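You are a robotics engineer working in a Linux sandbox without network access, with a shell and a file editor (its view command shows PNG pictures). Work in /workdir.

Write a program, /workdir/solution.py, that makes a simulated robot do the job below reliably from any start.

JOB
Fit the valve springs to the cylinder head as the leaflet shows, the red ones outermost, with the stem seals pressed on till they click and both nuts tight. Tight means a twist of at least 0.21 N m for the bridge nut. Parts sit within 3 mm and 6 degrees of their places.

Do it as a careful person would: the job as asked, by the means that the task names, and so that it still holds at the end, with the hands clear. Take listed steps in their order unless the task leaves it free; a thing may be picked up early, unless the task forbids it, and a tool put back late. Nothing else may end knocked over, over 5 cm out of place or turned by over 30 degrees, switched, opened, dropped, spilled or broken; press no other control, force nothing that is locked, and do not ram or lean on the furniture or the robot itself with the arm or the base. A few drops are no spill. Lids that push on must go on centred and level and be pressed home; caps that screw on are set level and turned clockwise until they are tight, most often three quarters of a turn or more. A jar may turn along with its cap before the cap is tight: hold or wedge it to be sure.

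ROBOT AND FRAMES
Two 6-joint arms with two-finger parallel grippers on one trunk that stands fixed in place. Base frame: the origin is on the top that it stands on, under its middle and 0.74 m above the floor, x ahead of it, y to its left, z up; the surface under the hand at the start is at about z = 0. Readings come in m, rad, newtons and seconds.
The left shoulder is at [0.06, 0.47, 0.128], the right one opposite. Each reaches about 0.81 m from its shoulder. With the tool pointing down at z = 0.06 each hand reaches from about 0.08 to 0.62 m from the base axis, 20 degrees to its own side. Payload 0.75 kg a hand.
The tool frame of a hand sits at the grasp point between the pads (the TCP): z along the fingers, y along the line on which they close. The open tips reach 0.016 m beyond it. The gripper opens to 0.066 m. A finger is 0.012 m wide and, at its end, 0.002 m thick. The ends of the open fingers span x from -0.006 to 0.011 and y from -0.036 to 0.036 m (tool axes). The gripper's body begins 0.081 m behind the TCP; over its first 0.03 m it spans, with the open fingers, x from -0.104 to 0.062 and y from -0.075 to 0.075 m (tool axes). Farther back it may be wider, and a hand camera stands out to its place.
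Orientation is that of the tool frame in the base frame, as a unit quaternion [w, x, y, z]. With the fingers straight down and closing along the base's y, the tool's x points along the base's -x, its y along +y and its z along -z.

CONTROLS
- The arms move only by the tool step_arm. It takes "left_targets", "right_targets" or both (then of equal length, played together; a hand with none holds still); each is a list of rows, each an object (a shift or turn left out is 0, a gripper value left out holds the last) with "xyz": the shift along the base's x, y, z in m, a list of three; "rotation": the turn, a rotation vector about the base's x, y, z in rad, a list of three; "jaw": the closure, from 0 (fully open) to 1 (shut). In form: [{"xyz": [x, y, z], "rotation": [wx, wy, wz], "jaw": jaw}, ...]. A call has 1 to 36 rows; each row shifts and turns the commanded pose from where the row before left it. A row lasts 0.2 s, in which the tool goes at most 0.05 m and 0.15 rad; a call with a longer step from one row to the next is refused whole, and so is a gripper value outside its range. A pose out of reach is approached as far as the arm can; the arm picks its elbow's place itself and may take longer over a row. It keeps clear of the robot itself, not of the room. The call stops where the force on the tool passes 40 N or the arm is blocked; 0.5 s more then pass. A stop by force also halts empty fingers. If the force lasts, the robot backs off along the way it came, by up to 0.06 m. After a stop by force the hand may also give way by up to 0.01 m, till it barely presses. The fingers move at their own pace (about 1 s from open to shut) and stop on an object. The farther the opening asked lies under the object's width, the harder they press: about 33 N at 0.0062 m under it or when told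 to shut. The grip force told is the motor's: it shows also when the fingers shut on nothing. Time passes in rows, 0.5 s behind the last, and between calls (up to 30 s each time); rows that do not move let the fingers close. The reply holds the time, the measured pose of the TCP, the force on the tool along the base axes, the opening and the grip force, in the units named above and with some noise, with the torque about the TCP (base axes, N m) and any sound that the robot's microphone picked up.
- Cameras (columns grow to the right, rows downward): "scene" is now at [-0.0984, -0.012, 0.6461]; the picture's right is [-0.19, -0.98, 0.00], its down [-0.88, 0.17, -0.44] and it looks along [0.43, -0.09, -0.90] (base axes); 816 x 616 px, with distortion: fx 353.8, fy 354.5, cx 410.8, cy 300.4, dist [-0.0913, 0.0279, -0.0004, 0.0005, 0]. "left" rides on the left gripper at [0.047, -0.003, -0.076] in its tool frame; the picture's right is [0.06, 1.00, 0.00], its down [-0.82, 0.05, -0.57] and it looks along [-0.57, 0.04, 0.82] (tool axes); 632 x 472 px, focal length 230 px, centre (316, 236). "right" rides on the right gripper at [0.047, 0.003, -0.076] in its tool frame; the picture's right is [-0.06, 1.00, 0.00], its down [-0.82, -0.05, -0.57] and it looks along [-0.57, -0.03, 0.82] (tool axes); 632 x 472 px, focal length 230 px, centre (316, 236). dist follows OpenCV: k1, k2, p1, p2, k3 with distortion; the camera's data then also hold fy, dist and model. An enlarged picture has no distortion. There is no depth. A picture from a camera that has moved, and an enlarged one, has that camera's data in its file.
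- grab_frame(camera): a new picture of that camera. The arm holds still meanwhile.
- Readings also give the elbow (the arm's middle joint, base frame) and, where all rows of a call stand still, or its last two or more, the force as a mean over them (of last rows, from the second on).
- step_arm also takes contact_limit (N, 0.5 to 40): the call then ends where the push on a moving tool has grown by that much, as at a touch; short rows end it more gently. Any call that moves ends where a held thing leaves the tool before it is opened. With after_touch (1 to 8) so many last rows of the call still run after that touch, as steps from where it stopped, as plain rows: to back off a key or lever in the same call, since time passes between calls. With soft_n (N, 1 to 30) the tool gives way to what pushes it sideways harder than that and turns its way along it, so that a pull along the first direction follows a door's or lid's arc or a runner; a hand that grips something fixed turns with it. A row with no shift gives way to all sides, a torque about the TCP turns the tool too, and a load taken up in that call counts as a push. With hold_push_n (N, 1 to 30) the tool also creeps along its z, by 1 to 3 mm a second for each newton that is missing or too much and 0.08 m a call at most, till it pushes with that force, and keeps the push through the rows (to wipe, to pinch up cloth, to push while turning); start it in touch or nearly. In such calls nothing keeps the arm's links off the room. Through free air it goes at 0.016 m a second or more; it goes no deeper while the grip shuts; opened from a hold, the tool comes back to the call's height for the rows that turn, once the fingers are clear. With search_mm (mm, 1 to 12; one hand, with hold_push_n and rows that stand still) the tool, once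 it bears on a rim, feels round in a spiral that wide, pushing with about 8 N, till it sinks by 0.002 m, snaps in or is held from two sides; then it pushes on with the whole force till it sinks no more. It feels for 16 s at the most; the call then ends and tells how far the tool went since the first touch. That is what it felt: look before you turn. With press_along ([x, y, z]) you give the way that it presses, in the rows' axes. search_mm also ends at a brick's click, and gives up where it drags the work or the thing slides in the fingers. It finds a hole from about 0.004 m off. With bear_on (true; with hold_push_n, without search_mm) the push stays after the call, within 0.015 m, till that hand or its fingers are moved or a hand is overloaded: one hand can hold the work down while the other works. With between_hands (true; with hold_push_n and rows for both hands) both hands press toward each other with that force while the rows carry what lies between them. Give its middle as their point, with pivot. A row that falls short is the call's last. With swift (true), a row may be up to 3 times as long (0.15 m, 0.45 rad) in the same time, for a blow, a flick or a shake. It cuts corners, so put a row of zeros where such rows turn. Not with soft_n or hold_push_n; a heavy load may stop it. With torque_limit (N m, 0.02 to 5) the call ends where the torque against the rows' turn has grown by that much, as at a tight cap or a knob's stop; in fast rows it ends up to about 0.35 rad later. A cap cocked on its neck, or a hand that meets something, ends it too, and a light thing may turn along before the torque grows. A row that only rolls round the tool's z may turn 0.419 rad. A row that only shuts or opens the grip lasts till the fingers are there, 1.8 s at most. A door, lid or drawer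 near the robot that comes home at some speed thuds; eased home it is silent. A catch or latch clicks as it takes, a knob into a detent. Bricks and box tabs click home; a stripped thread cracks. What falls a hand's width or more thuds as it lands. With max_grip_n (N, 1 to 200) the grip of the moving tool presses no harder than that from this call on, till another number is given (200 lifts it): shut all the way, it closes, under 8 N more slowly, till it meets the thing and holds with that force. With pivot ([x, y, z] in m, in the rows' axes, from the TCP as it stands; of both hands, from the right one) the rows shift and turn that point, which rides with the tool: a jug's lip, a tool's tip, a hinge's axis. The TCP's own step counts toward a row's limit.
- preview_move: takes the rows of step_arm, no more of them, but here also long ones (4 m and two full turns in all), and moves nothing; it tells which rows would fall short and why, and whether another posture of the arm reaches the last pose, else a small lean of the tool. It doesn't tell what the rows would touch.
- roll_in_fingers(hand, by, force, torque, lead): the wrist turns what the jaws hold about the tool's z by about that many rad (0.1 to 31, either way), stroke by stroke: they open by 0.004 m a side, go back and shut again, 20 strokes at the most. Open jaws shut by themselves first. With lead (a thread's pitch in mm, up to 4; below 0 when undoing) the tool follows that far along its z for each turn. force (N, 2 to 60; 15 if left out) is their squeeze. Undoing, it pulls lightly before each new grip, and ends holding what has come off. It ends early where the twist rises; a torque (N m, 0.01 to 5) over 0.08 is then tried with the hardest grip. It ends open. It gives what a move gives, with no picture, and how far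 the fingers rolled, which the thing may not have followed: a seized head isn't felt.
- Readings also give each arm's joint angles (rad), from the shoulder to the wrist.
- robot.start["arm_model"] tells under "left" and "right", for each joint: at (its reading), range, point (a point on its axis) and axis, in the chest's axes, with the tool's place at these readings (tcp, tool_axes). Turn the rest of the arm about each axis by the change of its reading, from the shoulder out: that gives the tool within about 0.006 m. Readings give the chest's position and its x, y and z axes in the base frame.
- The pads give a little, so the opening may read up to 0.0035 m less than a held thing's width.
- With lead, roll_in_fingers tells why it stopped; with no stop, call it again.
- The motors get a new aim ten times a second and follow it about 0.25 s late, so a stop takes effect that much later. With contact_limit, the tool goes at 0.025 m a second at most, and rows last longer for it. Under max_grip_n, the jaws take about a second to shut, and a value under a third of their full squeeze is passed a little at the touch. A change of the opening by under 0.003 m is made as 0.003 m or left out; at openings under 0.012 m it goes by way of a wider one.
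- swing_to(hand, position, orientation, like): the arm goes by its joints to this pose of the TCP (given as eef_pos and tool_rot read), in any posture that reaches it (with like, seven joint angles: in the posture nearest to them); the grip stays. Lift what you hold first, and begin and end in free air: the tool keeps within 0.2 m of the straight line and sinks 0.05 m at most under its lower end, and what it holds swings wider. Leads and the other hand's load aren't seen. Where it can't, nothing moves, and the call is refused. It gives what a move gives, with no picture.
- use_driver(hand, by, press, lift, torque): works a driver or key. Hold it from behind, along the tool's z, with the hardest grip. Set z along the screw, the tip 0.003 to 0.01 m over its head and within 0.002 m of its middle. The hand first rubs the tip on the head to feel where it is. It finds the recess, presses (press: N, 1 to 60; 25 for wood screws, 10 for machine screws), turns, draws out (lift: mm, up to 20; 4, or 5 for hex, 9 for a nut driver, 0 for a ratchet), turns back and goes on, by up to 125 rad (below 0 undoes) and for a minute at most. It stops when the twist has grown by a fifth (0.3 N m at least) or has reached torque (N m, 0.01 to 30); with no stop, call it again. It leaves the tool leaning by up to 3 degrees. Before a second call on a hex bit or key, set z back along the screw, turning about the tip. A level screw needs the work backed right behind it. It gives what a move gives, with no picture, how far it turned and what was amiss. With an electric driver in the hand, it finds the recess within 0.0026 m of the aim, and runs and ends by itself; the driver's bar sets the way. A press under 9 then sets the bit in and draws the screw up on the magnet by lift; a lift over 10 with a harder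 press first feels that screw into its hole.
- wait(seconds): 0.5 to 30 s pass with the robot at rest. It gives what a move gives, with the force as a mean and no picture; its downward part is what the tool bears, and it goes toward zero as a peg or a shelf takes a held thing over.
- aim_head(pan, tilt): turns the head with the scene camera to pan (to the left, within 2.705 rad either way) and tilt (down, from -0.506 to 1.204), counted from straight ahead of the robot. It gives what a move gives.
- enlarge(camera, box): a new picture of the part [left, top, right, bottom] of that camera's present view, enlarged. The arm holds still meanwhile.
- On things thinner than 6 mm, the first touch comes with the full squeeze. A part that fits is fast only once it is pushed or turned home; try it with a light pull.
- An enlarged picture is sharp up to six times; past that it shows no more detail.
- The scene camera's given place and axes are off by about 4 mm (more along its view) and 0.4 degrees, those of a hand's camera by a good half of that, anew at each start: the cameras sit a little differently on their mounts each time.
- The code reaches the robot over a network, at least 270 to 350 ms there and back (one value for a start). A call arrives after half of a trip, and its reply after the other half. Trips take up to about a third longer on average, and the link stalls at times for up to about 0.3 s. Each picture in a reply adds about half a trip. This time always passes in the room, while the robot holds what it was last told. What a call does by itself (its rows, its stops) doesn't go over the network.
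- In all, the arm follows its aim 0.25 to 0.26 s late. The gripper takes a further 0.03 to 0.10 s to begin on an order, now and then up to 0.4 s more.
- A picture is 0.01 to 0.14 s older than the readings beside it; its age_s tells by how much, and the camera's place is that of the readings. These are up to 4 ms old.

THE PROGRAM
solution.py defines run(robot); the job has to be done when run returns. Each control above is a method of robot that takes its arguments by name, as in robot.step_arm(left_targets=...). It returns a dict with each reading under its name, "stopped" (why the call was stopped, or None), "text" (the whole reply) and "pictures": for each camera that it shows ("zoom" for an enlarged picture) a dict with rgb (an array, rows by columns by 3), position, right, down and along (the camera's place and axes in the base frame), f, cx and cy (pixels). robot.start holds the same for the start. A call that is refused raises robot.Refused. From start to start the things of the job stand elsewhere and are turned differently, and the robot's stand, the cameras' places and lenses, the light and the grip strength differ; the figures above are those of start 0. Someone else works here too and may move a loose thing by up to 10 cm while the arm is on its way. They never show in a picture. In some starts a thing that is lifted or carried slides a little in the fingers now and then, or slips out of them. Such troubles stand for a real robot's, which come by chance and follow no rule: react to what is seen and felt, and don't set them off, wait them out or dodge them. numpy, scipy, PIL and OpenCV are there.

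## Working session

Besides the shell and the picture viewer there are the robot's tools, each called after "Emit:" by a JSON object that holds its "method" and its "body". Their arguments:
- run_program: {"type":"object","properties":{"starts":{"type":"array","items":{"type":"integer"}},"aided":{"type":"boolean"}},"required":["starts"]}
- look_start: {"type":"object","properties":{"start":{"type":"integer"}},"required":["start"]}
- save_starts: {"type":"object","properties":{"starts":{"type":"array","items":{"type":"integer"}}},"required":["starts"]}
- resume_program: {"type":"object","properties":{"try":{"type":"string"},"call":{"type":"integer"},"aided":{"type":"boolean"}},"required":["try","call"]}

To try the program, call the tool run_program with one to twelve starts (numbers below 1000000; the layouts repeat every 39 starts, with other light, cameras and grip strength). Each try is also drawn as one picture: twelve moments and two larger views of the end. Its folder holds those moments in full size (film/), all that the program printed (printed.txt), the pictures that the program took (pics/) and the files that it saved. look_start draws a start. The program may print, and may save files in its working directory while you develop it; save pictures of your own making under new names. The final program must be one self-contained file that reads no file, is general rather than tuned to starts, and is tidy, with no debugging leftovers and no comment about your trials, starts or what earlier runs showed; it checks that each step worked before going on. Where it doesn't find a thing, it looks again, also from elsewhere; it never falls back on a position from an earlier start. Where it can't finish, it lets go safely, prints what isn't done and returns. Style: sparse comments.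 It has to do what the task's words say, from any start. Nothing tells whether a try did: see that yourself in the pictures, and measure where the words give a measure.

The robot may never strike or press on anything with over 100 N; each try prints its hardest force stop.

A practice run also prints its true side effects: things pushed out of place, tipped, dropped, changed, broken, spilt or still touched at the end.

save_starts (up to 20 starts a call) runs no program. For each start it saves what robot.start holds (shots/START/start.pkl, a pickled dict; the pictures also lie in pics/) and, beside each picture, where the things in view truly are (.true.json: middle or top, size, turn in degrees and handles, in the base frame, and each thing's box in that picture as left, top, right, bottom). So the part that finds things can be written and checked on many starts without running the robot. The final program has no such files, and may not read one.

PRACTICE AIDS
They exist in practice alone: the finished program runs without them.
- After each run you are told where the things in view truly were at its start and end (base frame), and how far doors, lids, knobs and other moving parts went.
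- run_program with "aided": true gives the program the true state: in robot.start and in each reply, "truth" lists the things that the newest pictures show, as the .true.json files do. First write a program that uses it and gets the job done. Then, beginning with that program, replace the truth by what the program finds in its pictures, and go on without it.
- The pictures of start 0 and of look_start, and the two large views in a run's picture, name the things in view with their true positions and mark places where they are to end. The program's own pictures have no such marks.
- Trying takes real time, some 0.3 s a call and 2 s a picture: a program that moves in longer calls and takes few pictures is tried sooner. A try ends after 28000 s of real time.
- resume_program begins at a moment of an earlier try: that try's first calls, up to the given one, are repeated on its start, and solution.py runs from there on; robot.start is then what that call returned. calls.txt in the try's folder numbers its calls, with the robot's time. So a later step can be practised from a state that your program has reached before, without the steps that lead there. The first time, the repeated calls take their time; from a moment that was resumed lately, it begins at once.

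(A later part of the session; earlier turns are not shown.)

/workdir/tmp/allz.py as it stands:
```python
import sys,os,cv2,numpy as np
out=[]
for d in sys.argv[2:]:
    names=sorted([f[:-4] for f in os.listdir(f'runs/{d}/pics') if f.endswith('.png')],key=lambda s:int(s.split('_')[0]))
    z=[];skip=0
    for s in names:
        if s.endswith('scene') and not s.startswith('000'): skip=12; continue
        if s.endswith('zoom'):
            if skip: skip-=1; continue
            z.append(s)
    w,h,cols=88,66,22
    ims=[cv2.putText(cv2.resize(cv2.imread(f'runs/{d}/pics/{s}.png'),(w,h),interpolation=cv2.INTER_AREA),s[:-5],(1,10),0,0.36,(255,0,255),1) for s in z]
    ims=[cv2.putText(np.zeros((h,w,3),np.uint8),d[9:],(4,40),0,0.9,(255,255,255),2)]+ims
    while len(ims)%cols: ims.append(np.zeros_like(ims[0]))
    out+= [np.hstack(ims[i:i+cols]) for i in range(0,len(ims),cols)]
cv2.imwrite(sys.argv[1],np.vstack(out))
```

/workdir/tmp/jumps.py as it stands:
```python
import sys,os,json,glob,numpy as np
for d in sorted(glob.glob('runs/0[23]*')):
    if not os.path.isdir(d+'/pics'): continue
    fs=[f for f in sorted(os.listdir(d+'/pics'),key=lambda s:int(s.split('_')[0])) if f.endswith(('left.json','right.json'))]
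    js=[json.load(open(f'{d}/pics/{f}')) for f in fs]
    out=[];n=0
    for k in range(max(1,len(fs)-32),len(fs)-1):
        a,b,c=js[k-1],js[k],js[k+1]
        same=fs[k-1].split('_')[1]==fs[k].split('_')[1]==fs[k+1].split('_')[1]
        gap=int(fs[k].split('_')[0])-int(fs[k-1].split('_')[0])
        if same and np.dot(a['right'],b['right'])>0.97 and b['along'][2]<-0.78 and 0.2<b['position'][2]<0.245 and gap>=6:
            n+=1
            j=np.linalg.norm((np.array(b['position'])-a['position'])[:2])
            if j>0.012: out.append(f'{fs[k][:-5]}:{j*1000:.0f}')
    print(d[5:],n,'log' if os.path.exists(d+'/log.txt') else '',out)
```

```bash
cd /workdir && cp solution.py old/final_b.py && sed -i "s#runs/0\[23\]\*#runs/04[3-9]*#; s#<0.245#<0.258#" tmp/jumps.py && ./py tmp/jumps.py; for d in runs/043_*; do echo $d $(grep -c aim_head $d/calls.txt); done; ./py tmp/allz.py tmp/z1.png 043_start312 043_start313; ./py tmp/allz.py tmp/z2.png 043_start314 043_start315;  ./py tmp/allz.py tmp/z3.png 043_start316 043_start317; ./py tmp/allz.py tmp/z4.png 043_start318 043_start319
```

```text
043_start312 23  []
043_start313 16  []
043_start314 18  []
043_start315 17  []
043_start316 13  []
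043_start317 15  []
043_start318 14  []
043_start319 13  []
runs/043_start312 3
runs/043_start313 2
runs/043_start314 2
runs/043_start315 1
runs/043_start316 3
runs/043_start317 3
runs/043_start318 3
runs/043_start319 3
```

Emit:
{"method": "run_program", "body": {"starts": [322,324,328,331,332,340,345,350]}}

```text
start 322: the program ran to its end; ended at 1744 s after 957 calls; force stops 0; side effects: none; picture: runs/044_start322/film.png
truly, at the start (base frame, m): red valve spring middle [0.315, 0.456, 0.02], turned 50.0 degrees; spring retainer middle [0.26, -0.267, 0.019], turned -35.0 degrees; blue valve spring middle [0.314, 0.241, 0.02], turned 169.0 degrees; spring retainer middle [0.371, -0.159, 0.005], turned 73.0 degrees; blue valve spring middle [0.336, 0.351, 0.013], turned -90.0 degrees; spring retainer middle [0.376, -0.312, 0.005], turned 142.0 degrees; red valve spring middle [0.234, 0.204, 0.019], turned -159.0 degrees; spring retainer middle [0.374, -0.362, 0.005], turned -164.0 degrees; spring bridge middle [0.315, -0.281, 0.019], turned -90.0 degrees; stem seal middle [0.224, 0.467, 0.007], turned 35.0 degrees; stem seal middle [0.265, 0.287, 0.021], turned 57.0 degrees; stem seal middle [0.262, 0.403, 0.021], turned 36.0 degrees; stem seal middle [0.171, 0.24, 0.007], turned 4.0 degrees; bridge nut middle [0.166, -0.361, 0.015], turned 87.0 degrees; bridge nut middle [0.142, -0.264, 0.008], turned -117.0 degrees; retainer board middle [0.26, -0.281, 0.011], turned -90.0 degrees
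truly, at the end (base frame, m): red valve spring middle [0.225, -0.025, 0.092], turned -17.0 degrees; spring retainer middle [0.226, 0.126, 0.112], turned -47.0 degrees; blue valve spring middle [0.225, 0.026, 0.092], turned 149.0 degrees; spring retainer middle [0.225, -0.025, 0.112], turned 98.0 degrees; blue valve spring middle [0.226, 0.075, 0.092], turned -79.0 degrees; spring retainer middle [0.226, 0.075, 0.112], turned -176.0 degrees; red valve spring middle [0.225, 0.125, 0.092], turned -31.0 degrees; spring retainer middle [0.226, 0.026, 0.112], turned -106.0 degrees; spring bridge middle [0.225, 0.049, 0.122], turned -90.0 degrees; bridge nut middle [0.225, 0.163, 0.134], turned -16.0 degrees; bridge nut middle [0.225, -0.063, 0.134], turned -119.0 degrees; spring board middle [0.24, 0.34, 0.01], turned -90.0 degrees; retainer board middle [0.26, -0.281, 0.011], turned -90.0 degrees
All parts are fitted and both nuts are tight.

start 324: the program ran to its end; ended at 1225 s after 675 calls; force stops 0; side effects: none; picture: runs/044_start324/film.png
truly, at the start (base frame, m): red valve spring middle [0.395, 0.122, 0.02], turned 78.0 degrees; spring retainer middle [0.363, -0.246, 0.019], turned -54.0 degrees; blue valve spring middle [0.396, 0.26, 0.02], turned 102.0 degrees; spring retainer middle [0.351, -0.315, 0.019], turned -57.0 degrees; blue valve spring middle [0.314, 0.203, 0.034], turned -3.0 degrees; spring retainer middle [0.474, -0.463, 0.005], turned -145.0 degrees; red valve spring middle [0.244, 0.14, 0.013], turned 100.0 degrees; spring retainer middle [0.468, -0.343, 0.005], turned 34.0 degrees; spring bridge middle [0.42, -0.365, 0.019], turned -90.0 degrees; stem seal middle [0.332, 0.103, 0.007], turned -80.0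 degrees; stem seal middle [0.41, 0.221, 0.007], turned -45.0 degrees; stem seal middle [0.31, 0.293, 0.021], turned -173.0 degrees; stem seal middle [0.348, 0.23, 0.021], turned -79.0 degrees; bridge nut middle [0.36, -0.45, 0.022], turned -64.0 degrees; bridge nut middle [0.254, -0.436, 0.008], turned -37.0 degrees; twin head middle [0.325, -0.05, 0.071], turned -90.0 degrees
truly, at the end (base frame, m): red valve spring middle [0.325, -0.124, 0.092], turned 86.0 degrees; spring retainer middle [0.325, -0.025, 0.112], turned -57.0 degrees; blue valve spring middle [0.325, -0.025, 0.092], turned 47.0 degrees; spring retainer middle [0.325, 0.025, 0.112], turned -25.0 degrees; blue valve spring middle [0.325, -0.075, 0.092], turned 12.0 degrees; spring retainer middle [0.325, -0.075, 0.112], turned -129.0 degrees; red valve spring middle [0.325, 0.025, 0.092], turned -137.0 degrees; spring retainer middle [0.127, -0.219, 0.013], turned -120.0 degrees; spring bridge middle [0.42, -0.365, 0.019], turned -90.0 degrees; stem seal middle [0.325, -0.075, 0.085], turned -13.0 degrees; stem seal middle [0.325, -0.025, 0.085], turned 159.0 degrees; stem seal middle [0.325, -0.125, 0.085], turned -160.0 degrees; stem seal middle [0.325, 0.025, 0.085], turned -95.0 degrees; bridge nut middle [0.36, -0.45, 0.022], turned -64.0 degrees; bridge nut middle [0.254, -0.436, 0.008], turned -37.0 degrees; retainer board middle [0.365, -0.365, 0.011], turned -90.0 degrees
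Stopped: a retainer is no longer where it was.
Not done: 1 x retainer not fitted, 1 x bridge not fitted, 2 x nut not fitted, 2 x nut not tight.

start 328: the program ran to its end; ended at 1579 s after 810 calls; force stops 0; side effects: none; picture: runs/044_start328/film.png
truly, at the start (base frame, m): red valve spring middle [0.431, 0.169, 0.013], turned 102.0 degrees; spring retainer middle [0.479, -0.453, 0.005], turned -176.0 degrees; blue valve spring middle [0.314, 0.391, 0.013], turned -16.0 degrees; spring retainer middle [0.338, -0.306, 0.019], turned -6.0 degrees; blue valve spring middle [0.346, 0.222, 0.034], turned 69.0 degrees; spring retainer middle [0.248, -0.488, 0.005], turned -47.0 degrees; red valve spring middle [0.25, 0.199, 0.013], turned 94.0 degrees; spring retainer middle [0.262, -0.273, 0.005], turned -6.0 degrees; spring bridge middle [0.412, -0.363, 0.019], turned -95.0 degrees; stem seal middle [0.388, 0.304, 0.021], turned -139.0 degrees; stem seal middle [0.336, 0.266, 0.021], turned -33.0 degrees; stem seal middle [0.267, 0.263, 0.007], turned 65.0 degrees; stem seal middle [0.349, 0.32, 0.021], turned -18.0 degrees; bridge nut middle [0.261, -0.375, 0.015], turned 98.0 degrees; bridge nut middle [0.347, -0.44, 0.022], turned 94.0 degrees; spring board middle [0.34, 0.24, 0.01], turned -90.0 degrees
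truly, at the end (base frame, m): red valve spring middle [0.325, 0.025, 0.092], turned 14.0 degrees; spring retainer middle [0.324, -0.124, 0.112], turned -117.0 degrees; blue valve spring middle [0.325, -0.025, 0.092], turned -45.0 degrees; spring retainer middle [0.325, -0.075, 0.112], turned 39.0 degrees; blue valve spring middle [0.325, -0.075, 0.092], turned 71.0 degrees; spring retainer middle [0.325, -0.025, 0.112], turned 15.0 degrees; red valve spring middle [0.325, -0.125, 0.092], turned -90.0 degrees; spring retainer middle [0.325, 0.025, 0.112], turned 25.0 degrees; spring bridge middle [0.325, -0.05, 0.122], turned -90.0 degrees; stem seal middle [0.325, -0.075, 0.085], turned 161.0 degrees; bridge nut middle [0.325, -0.163, 0.134], turned -50.0 degrees; bridge nut middle [0.325, 0.063, 0.135], turned 157.0 degrees; retainer board middle [0.357, -0.358, 0.011], turned -95.0 degrees; spring board middle [0.34, 0.24, 0.01], turned -90.0 degrees
All parts are fitted and both nuts are tight.

start 331: the program ran to its end; ended at 1572 s after 821 calls; force stops 0; side effects: none; picture: runs/044_start331/film.png
truly, at the start (base frame, m): red valve spring middle [0.245, 0.343, 0.013], turned 55.0 degrees; spring retainer middle [0.478, -0.396, 0.005], turned -44.0 degrees; blue valve spring middle [0.328, 0.146, 0.034], turned -69.0 degrees; spring retainer middle [0.338, -0.331, 0.019], turned -40.0 degrees; blue valve spring middle [0.343, 0.214, 0.034], turned -27.0 degrees; spring retainer middle [0.302, -0.514, 0.005], turned -100.0 degrees; red valve spring middle [0.436, 0.16, 0.013], turned 88.0 degrees; spring retainer middle [0.338, -0.277, 0.019], turned -83.0 degrees; spring bridge middle [0.42, -0.365, 0.019], turned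 -90.0 degrees; stem seal middle [0.282, 0.297, 0.021], turned 149.0 degrees; stem seal middle [0.382, 0.299, 0.021], turned 103.0 degrees; stem seal middle [0.271, 0.115, 0.007], turned 126.0 degrees; stem seal middle [0.25, 0.173, 0.007], turned 58.0 degrees; bridge nut middle [0.262, -0.425, 0.008], turned -49.0 degrees; bridge nut middle [0.249, -0.501, 0.008], turned 156.0 degrees; twin head middle [0.325, -0.05, 0.071], turned -90.0 degrees
truly, at the end (base frame, m): red valve spring middle [0.324, 0.025, 0.092], turned 157.0 degrees; spring retainer middle [0.325, -0.125, 0.112], turned -15.0 degrees; blue valve spring middle [0.325, -0.026, 0.092], turned -91.0 degrees; spring retainer middle [0.324, 0.026, 0.112], turned -11.0 degrees; blue valve spring middle [0.325, -0.075, 0.092], turned -34.0 degrees; spring retainer middle [0.324, -0.025, 0.112], turned 45.0 degrees; red valve spring middle [0.325, -0.126, 0.092], turned -89.0 degrees; spring bridge middle [0.325, -0.05, 0.122], turned -90.0 degrees; bridge nut middle [0.325, 0.063, 0.134], turned 141.0 degrees; bridge nut middle [0.325, -0.163, 0.134], turned 176.0 degrees; retainer board middle [0.365, -0.365, 0.011], turned -90.0 degrees; spring board middle [0.34, 0.24, 0.01], turned -90.0 degrees
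All parts are fitted and both nuts are tight.

start 332: the program ran to its end; ended at 1542 s after 779 calls; force stops 0; side effects: none; picture: runs/044_start332/film.png
truly, at the start (base frame, m): red valve spring middle [0.329, 0.273, 0.034], turned -98.0 degrees; spring retainer middle [0.309, -0.338, 0.019], turned -25.0 degrees; blue valve spring middle [0.224, 0.257, 0.034], turned 115.0 degrees; spring retainer middle [0.238, -0.255, 0.005], turned 36.0 degrees; blue valve spring middle [0.301, 0.215, 0.034], turned -91.0 degrees; spring retainer middle [0.245, -0.391, 0.008], turned 28.0 degrees; red valve spring middle [0.321, 0.17, 0.034], turned 53.0 degrees; spring bridge middle [0.421, -0.47, 0.017], turned 101.0 degrees; stem seal middle [0.316, 0.121, 0.007], turned 52.0 degrees; stem seal middle [0.256, 0.375, 0.007], turned -152.0 degrees; stem seal middle [0.251, 0.141, 0.021], turned 130.0 degrees; stem seal middle [0.266, 0.226, 0.021], turned 1.0 degrees; bridge nut middle [0.242, -0.472, 0.01], turned -99.0 degrees; bridge nut middle [0.404, -0.258, 0.022], turned 119.0 degrees; twin head middle [0.275, -0.05, 0.071], turned -90.0 degrees; spring board middle [0.272, 0.242, 0.01], turned -91.0 degrees
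truly, at the end (base frame, m): red valve spring middle [0.275, -0.125, 0.092], turned -168.0 degrees; spring retainer middle [0.275, -0.024, 0.112], turned 7.0 degrees; blue valve spring middle [0.275, -0.075, 0.092], turned 95.0 degrees; spring retainer middle [0.275, 0.025, 0.112], turned 52.0 degrees; blue valve spring middle [0.275, -0.025, 0.092], turned -106.0 degrees; red valve spring middle [0.275, 0.026, 0.092], turned 37.0 degrees; spring retainer middle [0.275, -0.125, 0.112], turned 80.0 degrees; spring bridge middle [0.275, -0.051, 0.122], turned -90.0 degrees; bridge nut middle [0.275, 0.063, 0.134], turned 70.0 degrees; bridge nut middle [0.275, -0.163, 0.134], turned 80.0 degrees; retainer board middle [0.335, -0.378, 0.011], turned -90.0 degrees; spring board middle [0.272, 0.242, 0.01], turned -91.0 degrees
All parts are fitted and both nuts are tight.

start 340: the program ran to its end; ended at 1479 s after 784 calls; force stops 0; side effects: none; picture: runs/044_start340/film.png
truly, at the start (base frame, m): red valve spring middle [0.297, 0.238, 0.034], turned -110.0 degrees; spring retainer middle [0.214, -0.298, 0.019], turned -139.0 degrees; blue valve spring middle [0.23, 0.213, 0.034], turned -66.0 degrees; spring retainer middle [0.363, -0.486, 0.008], turned -150.0 degrees; blue valve spring middle [0.334, 0.306, 0.013], turned 79.0 degrees; spring retainer middle [0.308, -0.234, 0.008], turned -9.0 degrees; red valve spring middle [0.236, 0.273, 0.034], turned 38.0 degrees; spring retainer middle [0.242, -0.445, 0.019], turned 122.0 degrees; spring bridge middle [0.353, -0.344, 0.016], turned 11.0 degrees; stem seal middle [0.313, 0.153, 0.007], turned -99.0 degrees; stem seal middle [0.205, 0.336, 0.021], turned -154.0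 degrees; stem seal middle [0.263, 0.106, 0.007], turned 51.0 degrees; stem seal middle [0.166, 0.307, 0.007], turned 21.0 degrees; bridge nut middle [0.33, -0.433, 0.022], turned -103.0 degrees; bridge nut middle [0.297, -0.289, 0.022], turned -6.0 degrees; valve spring leaflet middle [0.511, -0.021, 0.133], turned -86.0 degrees
truly, at the end (base frame, m): red valve spring middle [0.225, -0.125, 0.092], turned -172.0 degrees; spring retainer middle [0.225, 0.026, 0.112], turned -117.0 degrees; blue valve spring middle [0.225, -0.075, 0.092], turned -85.0 degrees; spring retainer middle [0.225, -0.074, 0.112], turned -92.0 degrees; blue valve spring middle [0.225, -0.025, 0.092], turned 80.0 degrees; spring retainer middle [0.226, -0.125, 0.112], turned 15.0 degrees; red valve spring middle [0.225, 0.025, 0.092], turned 14.0 degrees; spring bridge middle [0.225, -0.05, 0.122], turned 90.0 degrees; bridge nut middle [0.225, -0.163, 0.134], turned -128.0 degrees; bridge nut middle [0.225, 0.063, 0.134], turned 12.0 degrees; retainer board middle [0.247, -0.375, 0.011], turned -78.0 degrees; spring board middle [0.238, 0.243, 0.01], turned -89.0 degrees
All parts are fitted and both nuts are tight.

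start 345: the program ran to its end; ended at 1752 s after 945 calls; force stops 0; side effects: none; picture: runs/044_start345/film.png
truly, at the start (base frame, m): red valve spring middle [0.244, 0.279, 0.034], turned -76.0 degrees; spring retainer middle [0.229, -0.278, 0.012], turned -86.0 degrees; blue valve spring middle [0.264, 0.196, 0.034], turned -164.0 degrees; spring retainer middle [0.433, -0.346, 0.005], turned 5.0 degrees; blue valve spring middle [0.204, 0.111, 0.013], turned -57.0 degrees; spring retainer middle [0.271, -0.465, 0.019], turned 93.0 degrees; red valve spring middle [0.272, 0.139, 0.034], turned -2.0 degrees; spring retainer middle [0.322, -0.261, 0.019], turned -28.0 degrees; spring bridge middle [0.37, -0.365, 0.019], turned -90.0 degrees; stem seal middle [0.307, 0.202, 0.021], turned -180.0 degrees; stem seal middle [0.36, 0.218, 0.007], turned -119.0 degrees; stem seal middle [0.202, 0.206, 0.007], turned 90.0 degrees; stem seal middle [0.221, 0.35, 0.007], turned 128.0 degrees; bridge nut middle [0.321, -0.4, 0.022], turned 159.0 degrees; bridge nut middle [0.2, -0.512, 0.008], turned -172.0 degrees; spring board middle [0.29, 0.24, 0.01], turned -90.0 degrees
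truly, at the end (base frame, m): red valve spring middle [0.275, 0.025, 0.092], turned -97.0 degrees; spring retainer middle [0.276, -0.125, 0.112], turned 150.0 degrees; blue valve spring middle [0.275, -0.025, 0.092], turned -168.0 degrees; spring retainer middle [0.275, -0.025, 0.112], turned 51.0 degrees; blue valve spring middle [0.275, -0.075, 0.092], turned -62.0 degrees; spring retainer middle [0.275, -0.075, 0.112], turned -176.0 degrees; red valve spring middle [0.275, -0.125, 0.092], turned 15.0 degrees; spring retainer middle [0.276, 0.026, 0.112], turned -44.0 degrees; spring bridge middle [0.276, -0.05, 0.122], turned -90.0 degrees; bridge nut middle [0.275, 0.063, 0.135], turned -88.0 degrees; bridge nut middle [0.275, -0.163, 0.134], turned 169.0 degrees; retainer board middle [0.315, -0.365, 0.011], turned -90.0 degrees; spring board middle [0.29, 0.24, 0.01], turned -90.0 degrees
All parts are fitted and both nuts are tight.

start 350: the program ran to its end; ended at 1523 s after 773 calls; force stops 0; side effects: none; picture: runs/044_start350/film.png
truly, at the start (base frame, m): red valve spring middle [0.363, 0.24, 0.034], turned -34.0 degrees; spring retainer middle [0.267, -0.438, 0.005], turned -172.0 degrees; blue valve spring middle [0.413, 0.365, 0.013], turned 143.0 degrees; spring retainer middle [0.37, -0.288, 0.019], turned -129.0 degrees; blue valve spring middle [0.415, 0.232, 0.02], turned 89.0 degrees; spring retainer middle [0.264, -0.503, 0.005], turned -78.0 degrees; red valve spring middle [0.423, 0.111, 0.013], turned 30.0 degrees; spring retainer middle [0.476, -0.476, 0.005], turned -155.0 degrees; spring bridge middle [0.42, -0.365, 0.019], turned -90.0 degrees; stem seal middle [0.318, 0.19, 0.021], turned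 138.0 degrees; stem seal middle [0.37, 0.382, 0.007], turned 134.0 degrees; stem seal middle [0.324, 0.103, 0.007], turned 32.0 degrees; stem seal middle [0.269, 0.246, 0.007], turned -155.0 degrees; bridge nut middle [0.307, -0.313, 0.022], turned -169.0 degrees; bridge nut middle [0.357, -0.386, 0.022], turned 37.0 degrees; twin head middle [0.325, -0.05, 0.071], turned -90.0 degrees
truly, at the end (base frame, m): red valve spring middle [0.325, -0.125, 0.092], turned -18.0 degrees; blue valve spring middle [0.325, -0.025, 0.092], turned -17.0 degrees; spring retainer middle [0.326, 0.026, 0.112], turned -98.0 degrees; blue valve spring middle [0.325, -0.075, 0.092], turned 86.0 degrees; red valve spring middle [0.325, 0.025, 0.092], turned -152.0 degrees; spring retainer middle [0.325, -0.124, 0.112], turned -98.0 degrees; spring bridge middle [0.325, -0.05, 0.122], turned -90.0 degrees; bridge nut middle [0.325, -0.163, 0.134], turned 152.0 degrees; bridge nut middle [0.325, 0.063, 0.135], turned 44.0 degrees; retainer board middle [0.365, -0.365, 0.011], turned -90.0 degrees; spring board middle [0.34, 0.236, 0.01], turned -91.0 degrees
All parts are fitted and both nuts are tight.
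```

```bash
cd /workdir && ./py tmp/jumps.py | tail -8; grep aim_head runs/044_start324/calls.txt; cat > tmp/seq.py <<'E'
import sys,os,cv2,numpy as np
d,lo,hi,w,cols=sys.argv[1],*map(int,sys.argv[2:6])
names=sorted([f[:-4] for f in os.listdir(f'runs/{d}/pics') if f.endswith('.png')],key=lambda s:int(s.split('_')[0]))
z=[];skip=0
for s in names:
    if s.endswith('scene') and not s.startswith('000'): skip=12
    elif s.endswith('zoom') and skip: skip-=1; continue
    if lo<=int(s.split('_')[0])<=hi: z.append(s)
h=w*3//4
ims=[cv2.putText(cv2.resize(cv2.imread(f'runs/{d}/pics/{s}.png'),(w,h),interpolation=cv2.INTER_AREA),s,(1,12),0,0.42,(255,0,255),1) for s in z]
while len(ims)%cols: ims.append(np.zeros_like(ims[0]))
cv2.imwrite('tmp/m.png',np.vstack([np.hstack(ims[i:i+cols]) for i in range(0,len(ims),cols)])); print(len(z),z[-1])
E
./py tmp/seq.py 044_start324 400 900 160 12
```

```text
044_start322 13  []
044_start324 2  []
044_start328 16  []
044_start331 16  []
044_start332 13  []
044_start340 14  ['597_right:310']
044_start345 20  []
044_start350 15  []
3 8.7 s aim_head
495 869.3 s aim_head
534 941.8 s aim_head
609 1090.9 s aim_head
104 727_zoom
```

View /workdir/tmp/m.png

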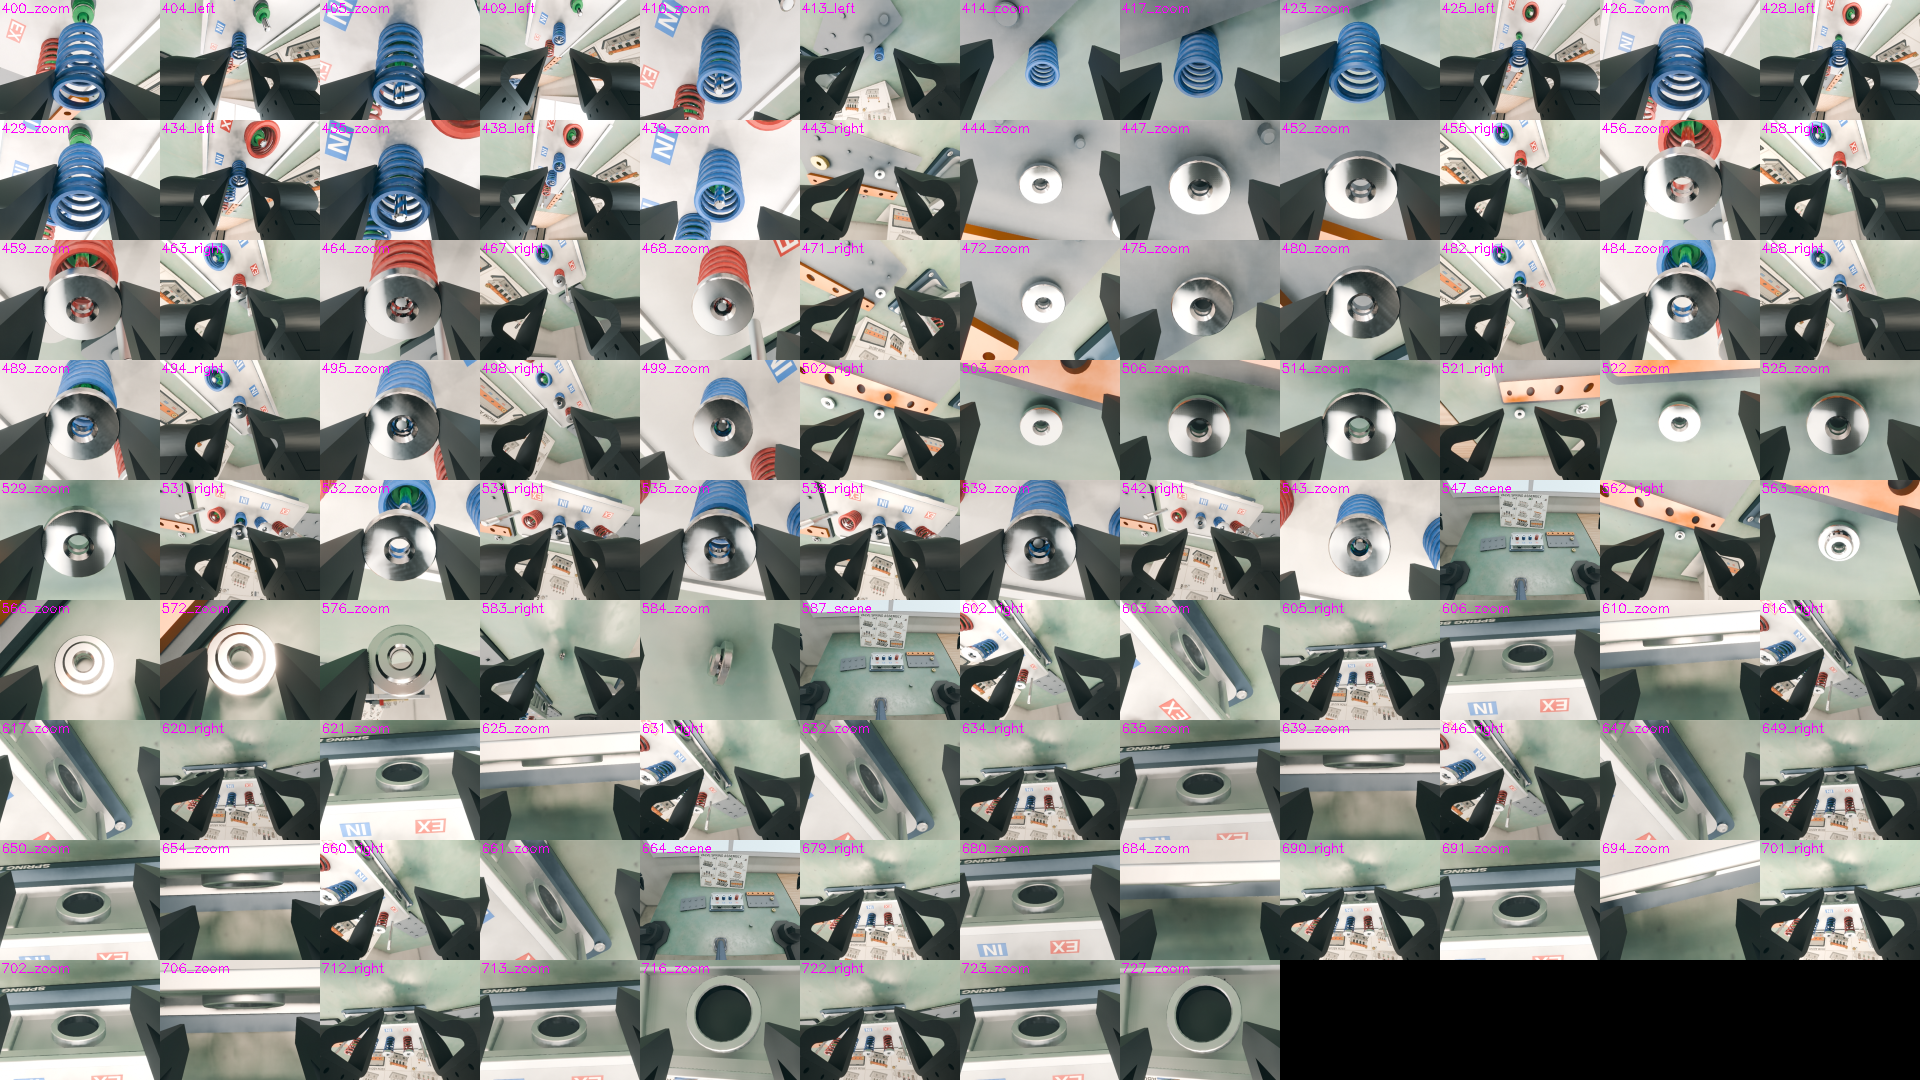

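```bash
cd /workdir && sed -n 590,742p solution.py; sed -n 848,966p solution.py; sed -n 1445,1482p solution.py
```

```text
        return points[free], tangents[free]


class Fixture:
    """Something that stands level on the table, with its frame at a known height."""

    def __init__(self, name, shape, rough, solids, height=0.0):
        self.name, self.shape, self.rough, self.solids, self.height = name, shape, rough, solids, height


def board(name, half, top, pegs):
    pieces = [(Block(half + (7,)), UP * 7 * MM)]
    pieces += [(Lathe([(0, 14), (r, 14), (r, top), (0, top)], gap=2 * MM), np.array([x, y, 0]) * MM)
               for x, y, r in pegs]
    return Fixture(name, Group(pieces), Group(pieces),
                   [standing(half + (27,), z=-40)] + [standing((r, top / 2), x, y) for x, y, r in pegs])


def cylinder_head():
    post = Lathe([(0, 0), (9.2, 0), (9.2, 1.5), (5.2, 1.5), (5.2, 13.3), (4.8, 13.7), (2.5, 13.7),
                  (2.5, 41.2), (2, 41.7), (0, 41.7)], gap=2 * MM)
    stud = Lathe([(0, 0), (3.9, 0), (3.9, 67.8), (3, 68.7), (0, 68.7)], gap=2 * MM)
    labels = [[(-36 + 6 * a, y + 9.9 * b, 0.1) for a, b in ((1, 1), (1, -1), (-1, -1), (-1, 1))] for y in STEMS]
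    labels = [(corners[k - 1], corners[k]) for corners in labels for k in range(4)]
    deck = [((x, -108, 4), (x, 108, 4)) for x in (-59.7, -53.5, 53.5, 59.7)] \
        + [((-46, y, 0), (46, y, 0)) for y in (-125.1, 125.1)]
    shape = Group([(post, EY * y * MM) for y in STEMS] + [(stud, EY * y * MM) for y in STUDS]
                  + [(Wire(labels, 2 * MM), 0 * EY), (Wire(deck, 4 * MM), 0 * EY)])
    solids = [standing((63, 125, 36), z=-72), standing((75, 140, 27), z=-112)]
    solids += [standing((3.2, 112, 2), x) for x in (-56.6, 56.6)]
    solids += [standing(half, y=y) for y in STEMS for half in ((2.5, 20.85), (5.2, 6.85))]
    solids += [standing((3.9, 34.35), y=y) for y in STUDS]
    return Fixture("head", shape, Wire(labels + deck, 7 * MM), solids, 72 * MM)


def leaflet():
    lean = turn(EY * 27 * DEG)
    lines = [((0, -205, 3), (0, 205, 3))] + [(lean @ (-1.4, y, 8), lean @ (-1.4, y, 120)) for y in (-210, 210)]
    card = Solid((30, 222, 155), frame(lean, lean @ (0.027, 0, 0.152)))
    return Fixture("leaflet", Wire(lines, 4 * MM), Wire(lines, 7 * MM), [card])


STEMS, STUDS = (75, 25, -25, -75), (113, -113)
HEAD, LEAFLET = cylinder_head(), leaflet()
BOARDS = (board("spring board", (60, 105), 18.5,
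                [(x, y, r) for x, r in ((29.6, 8.5), (-33.5, 4.6)) for y in (-78, -26, 26, 78)]),
          board("retainer board", (80, 135), 21.5,
                [(-44.6, y, 3.1) for y in (110, 64, 18, -28)] + [(-51.6, -85, 4), (-1.7, -105, 4)]))
TRUNK = standing((45, 200), -10)
ROBOT = [TRUNK, standing((62, 70), -10, z=60), standing((80, 12), -10)]
ROBOT += [standing(half, 60, y) for y in (-470, 470) for half in ((112, 10), (90, 105))]
WALL, TABLE = standing((20, 700, 300), 370, z=-72), standing((340, 580, 0), -20, z=-72)


def directions(count):
    k = np.arange(count) + 0.5
    z = 1 - 2 * k / count
    return np.r_[[UP, -UP], np.c_[np.sqrt(1 - z * z)[:, None] * np.c_[np.cos(2.4 * k), np.sin(2.4 * k)], z]]


class Round:
    """A kind of round part; its z points up when it is fitted.

    It is held on its band. Its foot meets the stem or stud at entry and is home at seat, in mm over the deck;
    up to slack over that it may be let go.
    rests tells for each tilt at which it may be set down how many grips it then still takes.
    """
    either_way, certain = False, 0.38

    def __init__(self, name, count, outline, tint, band, entry, seat, slack, rests):
        height = max(z for _, z in outline)
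        self.entry, self.seat, self.rests = (entry + height / 2) * MM, (seat + height / 2) * MM, rests
        self.name, self.count, self.band = name, count, (np.array(band) - height / 2) * MM
        gap = 0.6 + height / 16 if height < 20 else 1.5
        self.shape = self.detail = Lathe(outline, tint, gap * MM, -height / 2)
        self.radius, self.top, self.size = self.shape.radius, self.shape.top, self.shape.size
        self.pixel, self.span = self.size / 24, 16 * MM
        self.slack, self.ends = slack * MM, np.outer((-1, 1), UP * self.top)
        self.hull, self.solid = self.shape.hull, Solid((self.radius / MM, height / 2), frame(), True)

    def guesses(self, ray):
        return [shortest_turn(UP, axis) for axis in directions(180) if axis @ ray < 0.1 or not self.either_way]

    def variants(self, view, close, pose):
        poses = nearby(view.eye, pose, (-7, 0, 7), (-12, -6, 0, 6, 12))
        pose = sweep(view, self.shape, poses, 3, 0.6, colour=0.3)[0][1]
        poses = nearby(view.eye, pose, (-8, -4, 0, 4, 8), (-6, -3, 0, 3, 6))
        return [sweep(close, self.shape, poses, 9, colour=0)[0][1]]

    def alike(self, a, b):
        return angle(a[:3, 2], b[:3, 2]) < 20 * DEG


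class Spring(Round):
    either_way, certain = True, 0.26

    def __init__(self, tint):
        tube = [(10.5, 0), (12.3, 0), (13, 0.7), (13, 39.3), (12.3, 40), (10.5, 40), (9.8, 39.3), (9.8, 0.7)]
        super().__init__(tint + " spring", 2, tube, tint,
                         band=(0, 40), entry=41.7, seat=0, slack=2.4, rests={0: 1, 90: 1.4})
        self.detail = Coil(tint)

    def variants(self, view, close, pose):
        view, tint = close.facing(pose[:3, 3], 0.5 * MM, 1.5 * self.size), self.shape.tint
        whole, wire = Patch(view, view.blot(tint, 17, True)), Patch(view, view.tint(tint, True) > 0.5)
        ray, axis = unit(pose[:3, 3] - view.eye), pose[:3, 2]
        mirrored = axis_frame(axis - 2 * (axis @ ray) * ray, pose[:3, 3])
        poses = [whole.fit_outline(self.shape, start) for start in (pose, mirrored)]
        for scales in ((4, 3, 2, 2, 1.5), (2, 1.5, 1.5, 1, 1)):
            poses = np.concatenate([pose @ frame(about(UP, np.arange(4) * np.pi / 2)) for pose in poses])
            found = sorted((wire.fit_wire(self.detail, pose, scales) for pose in poses), key=lambda item: -item[0])
            poses = [found[0][1]]
        return poses + [sweep(close, self.detail, poses[0] @ SPINS, 2, colour=0)[0][1]]


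class Bar:
    """The bridge; its y runs along it."""
    name, count, either_way, certain = "bridge", 1, True, 0.38
    shape = detail = Block((17, 128, 5), [(y, 7.5) for y in STEMS] + [(y, 4.8) for y in STUDS], "orange")
    radius, top, size, pixel, span = 17 * MM, 5 * MM, shape.size, 1.8 * MM, 0.13
    hull = np.array(list(itertools.product((-17, 0, 17), range(-128, 129, 8), (-5, 5)))) * MM
    solid = Solid((17, 128, 5), frame(), True)
    entry, seat, slack, rests = 73.7 * MM, 50 * MM, 2.8 * MM, {0: 1}
    ends = np.outer(STUDS, EY * MM)

    def guesses(self, ray):
        return about(UP, np.arange(0, 180, 3) * DEG)

    def variants(self, view, close, pose):
        rolls = pose @ frame(about(EY, np.arange(-90, 90, 12) * DEG))
        poses = [shifted(roll @ frame(about(UP, a * DEG)), unit(pose[:3, 3] - view.eye) * depth * MM)
                 for roll in rolls for a in (-1.5, 0, 1.5) for depth in (-12, 0, 12)]
        return [sweep(view, self.shape, nearby(view.eye, pose, (-6, -3, 0, 3, 6), (-5, 0, 5)), 4, 0.6)[0][1]
                for _, pose in sweep(view, self.shape, poses, 10, 0.8)[:3]]

    def alike(self, a, b):
        return abs(a[:3, 1] @ b[:3, 1]) > np.cos(4 * DEG)


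SEAL = Round("seal", 4, [(6.28, 0), (7.6, 0), (7.6, 8), (6.2, 8), (7.2, 9), (7.2, 9.8), (7.6, 10.4), (7.2, 11),
                         (7.2, 12), (6.2, 13), (4.1, 13), (3.15, 12.05), (3.15, 8.95), (4.1, 8), (5.7, 8), (5.7, 0.57)],
             "green", band=(0, 12), entry=41.7, seat=6, slack=12, rests={0: 1, 90: 1.4, 180: 3})
RETAINER = Round("retainer", 4, [(4.9, 0), (8, 0), (9, 1), (9, 5), (12.86, 5), (13.4, 5.54), (13.4, 9.46), (12.86, 10),
                                 (5.43, 10), (3.9, 8.6), (3.9, 1)],
                 None, band=(5, 10), entry=41.7, seat=35, slack=2.6, rests={0: 1, 40: 1.3, 78: 1.8, 90: 2.4, 180: 4.2})
NUT = Round("nut", 2, [(4.95, 0), (8.45, 0), (9, 0.55), (9, 5), (14.45, 5), (15, 5.55), (15, 14.45), (14.45, 15),
                       (4.95, 15), (4.35, 14.25), (4.35, 0.75)],
            "brass", band=(5, 15), entry=68.7, seat=55, slack=10.5, rests={0: 1, 90: 2.2, 180: 4})
RED, BLUE, BRIDGE = Spring("red"), Spring("blue"), Bar()
STUD_END = Lathe([(0, 55), (3.9, 55), (3.9, 67.8), (3, 68.7), (0, 68.7)], gap=1.2 * MM)
BRIDGED = Group([(Behind(HEAD.rough, standing((17, 128, 27.5))), 0 * UP), (BRIDGE.shape, UP * BRIDGE.seat)]
                + [(STUD_END, EY * y * MM) for y in STUDS])



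def from_above(shots, pixel_size):
    """Joins pictures from one spot into a view straight down on the table."""
    eye, size = shots[0].eye, (int(1.36 / pixel_size), int(0.88 / pixel_size))
    centre = (0.68 - eye[1]) / pixel_size, (0.74 - eye[0]) / pixel_size
    rgb, weight = np.zeros(size[::-1] + (3,), np.uint8), np.zeros(size[::-1], np.float32)
    for shot in shots:
        view = shot.redrawn(np.c_[-EY, -EX, -UP], eye[2] / pixel_size, centre, size)
        share = np.minimum(cv2.distanceTransform(view.clear, cv2.DIST_L2, 3), 60)
        rgb, weight = cv2.blendLinear(rgb, view.rgb, weight, share), weight + share
    view.rgb = rgb
    view.clear = cv2.erode((weight > 0.5).astype(np.uint8), np.ones((9, 9)))
    return view


def locate(view, fixture, around, span):
    """A fixture's place in a view from above, and how well it agrees."""
    coarse, fine = view.scaled(2.2 * MM), view.scaled(0.8 * MM)
    poses = [frame(turn(UP * a * DEG), (*around, fixture.height)) for a in range(-30, 31, 2)]
    found = []
    for _, pose in sweep(coarse, fixture.rough, poses, int(span / 0.0022), 0.8, True)[:3]:
        poses = [pose @ frame(turn(UP * a * DEG)) for a in (-1, 0, 1)]
        pose = sweep(fine, fixture.shape, poses, 14, 1.0, True)[0][1]
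        pose, _ = fit(fine, fixture.shape, pose, (4, 3, 2), LEVEL)
        found.append((agreement(fine, fixture.shape, pose, 2), pose))
    return max(found, key=lambda item: item[0])


def judged(view, close, kind, pose):
    merit = agreement(close, kind.detail, pose) * explained(close, kind.detail, pose, kind.hull)
    return Part(kind, pose, merit * (filled(view, kind.shape, pose) if kind.shape.tint else 1))


def close_up(shot, kind, point):
    native = norm(point - shot.eye) * (unit(point - shot.eye) @ shot.pose[:3, 2]) ** 1.5 / shot.f
    half = (1.5 if isinstance(kind, Spring) else 1.3) * kind.size
    return shot.facing(point, max(kind.detail.grain, 0.7 * native), half)


def recognise(shot, kind, poses, span, solids, tries):
    """The part that best explains the picture, starting from these poses and up to span beside them."""
    view = shot.facing(np.mean([pose[:3, 3] for pose in poses], 0), kind.pixel, span + 1.3 * kind.size)
    solids = [solid for solid in solids if solid.gap(poses[0][:3, 3]) < 0.08]

    def refined(pose, vary=True):
        close, part = close_up(shot, kind, pose[:3, 3]), Part(kind, pose)
        for solid in solids:
            if solid.may_hide(part, shot.eye):
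                close.hide(solid.corners, 2)
        fits = [fit(close, kind.detail, variant, (4, 2.5, 2, 1.5, 1.5), spread(0.006, 0.2))[0]
                for variant in (kind.variants(view, close, pose) if vary else [pose])]
        return [judged(view, close, kind, fitted) for fitted in fits]

    def same(a, b):
        return kind.alike(a, b) and norm(view.pixels(a[:3, 3]) - view.pixels(b[:3, 3])) < 8

    def rank(part):
        return part.merit * (1.15 if abs(np.sin(2 * angle(part.pose[:3, 2], UP))) < 0.15 else 1)

    tried, found = [], refined(poses[0], False)
    for _, pose in itertools.chain.from_iterable(
            sweep(view, kind.shape, some, int(span / kind.pixel), level=span > 0.03, colour=colour)
            for some, colour in ((poses[:1], 1.5), (poses[:1], 0), (poses, 1.5))):
        if len(tried) >= tries or any(part.merit > kind.certain for part in found):
            break
        if not any(same(pose, other) for other in tried):
            tried.append(pose)
            found += refined(pose)
    best = max(found, key=rank)
    return best if best.merit > kind.certain else max([best] + refined(best.pose), key=rank)


def rested(part, solids, shifts, doubt):
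    """The shift, of those given, that best lets the part lie on what is there."""
    hull = part.hull[::2]
    near = [solid for solid in solids if solid.gap(part.middle) < part.kind.size + norm(shifts).max()]
    gaps = gap_to(near, hull + shifts[:, None]).min(1)
    below = gap_to(near, np.r_[part.middle[:2], hull[:, 2].min()] + shifts)
    return shifts[(abs(gaps) / (0.3 * MM) + below.clip(0) / (2 * MM) + (norm(shifts) / doubt) ** 2).argmin()]


def spot(view, kind):
    """Where in the view a part of this kind most likely lies: by its colour and by edges that run all ways."""
    blur = 0.7 * kind.radius * view.f / view.eye[2]
    ways = view.slopes[..., 1:] * view.clear[..., None]
    both = cv2.GaussianBlur(np.dstack([norm(ways), ways]), (0, 0), blur)
    mark = both[..., 0] - norm(both[..., 1:])
    if kind.shape.tint:
        blot = view.blot(kind.shape.tint, 7)
        mark *= cv2.GaussianBlur(blot, (0, 0), blur) - cv2.GaussianBlur(blot, (0, 0), 2.5 * blur)
    return np.array(np.unravel_index(mark.argmax(), mark.shape)[::-1]) if mark.max() > 0.02 else None


def lying_about(view, coarse, kind, solids, count):
    """Up to count parts of this kind in a view from above; each is then left out of the coarse view."""
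    found, rest = [], coarse.copy()
    for _ in range(count + 5):
        pixel = spot(rest, kind)
        if pixel is None or sum(part.merit > SURE for part in found) >= count:
            break
        line = rest.at_height(pixel, np.arange(0.13, -0.003, -0.002)[:, None])
        point = line[(gap_to(solids, line - UP * kind.top) < 0).argmax()]
        part = recognise(view, kind, [frame(rot, point) for rot in kind.guesses(rest.ray(pixel))], kind.span, solids, 4)
        along = np.arange(-30, 31)[:, None] * MM * unit(part.middle - view.eye)
        part.pose = shifted(part.pose, rested(part, solids, along, 8 * MM))
        rest.hide(point + circle(12) * kind.radius)
        if part.merit > LIKELY and all(norm(part.middle - other.middle) > kind.top for other in found):
            found.append(part)
            rest.hide(part.hull, 2)
    found = sorted(found, key=lambda part: -part.merit)[:count]
    for part in found:
        coarse.hide(part.hull, 2)
        view.hide(part.hull)
    return found


# ---------------------------------------------------------------- the arms



def viewpoints(arm, part, solids):
    """Poses from which the hand's camera sees the part well, the best first."""
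    poses = np.array([frame(rot, part.middle - rot @ (across, 0, back))
                      for back, across in ((0.06, -0.03), (0.085, -0.035), (0.09, 0.03), (0.12, -0.03), (0.17, 0))
                      for lean in ((0, 0, 0), (0, 0.4, 0), (0, -0.4, 0))
                      for rot in about(UP, np.arange(0, 360, 20) * DEG) @ turn(lean) @ DOWN])
    cost = arm.strain(poses) + 10 * norm(poses[:, :3, 3] - part.middle) + 4 * (1 + poses[:, 2, 2])
    cost += 0.15 * backward(arm.side, poses)[:, 5] ** 2
    cost[arm.room(solids, poses, OPEN) < 0.012] = np.inf
    poses, cost = poses[np.isfinite(cost)], cost[np.isfinite(cost)]
    if len(poses):
        cost += 4 * (hidden(part, (poses @ arm.mount)[:, :3, 3], solids) + arm.blind(poses, part.hull))
    return poses[cost.argsort()]


def hidden(part, eyes, solids):
    """For each eye, the share of the part that the solids hide."""
    points = part.middle + 0.7 * (part.hull[::len(part.hull) // 12] - part.middle)
    rays = points[None, :, None] + unit(eyes[:, None] - points)[:, :, None] * np.linspace(0.006, 0.11, 22)[:, None]
    near = [solid for solid in solids if solid.gap(part.middle) < 0.12]
    return (gap_to(near, rays).min(-1) < 0).mean(1)


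# ---------------------------------------------------------------- keeping track of the table

SEARCH_AREAS = {HEAD: (0.28, 0), BOARDS[0]: (0.3, 0.29), BOARDS[1]: (0.3, -0.32), LEAFLET: (0.48, 0)}


def around(point, radius):
    return point + directions(20) * radius


def with_guesses(shot, part):
    return [part.pose] + [frame(rot, part.middle) for rot in part.kind.guesses(unit(part.middle - shot.eye))]
```

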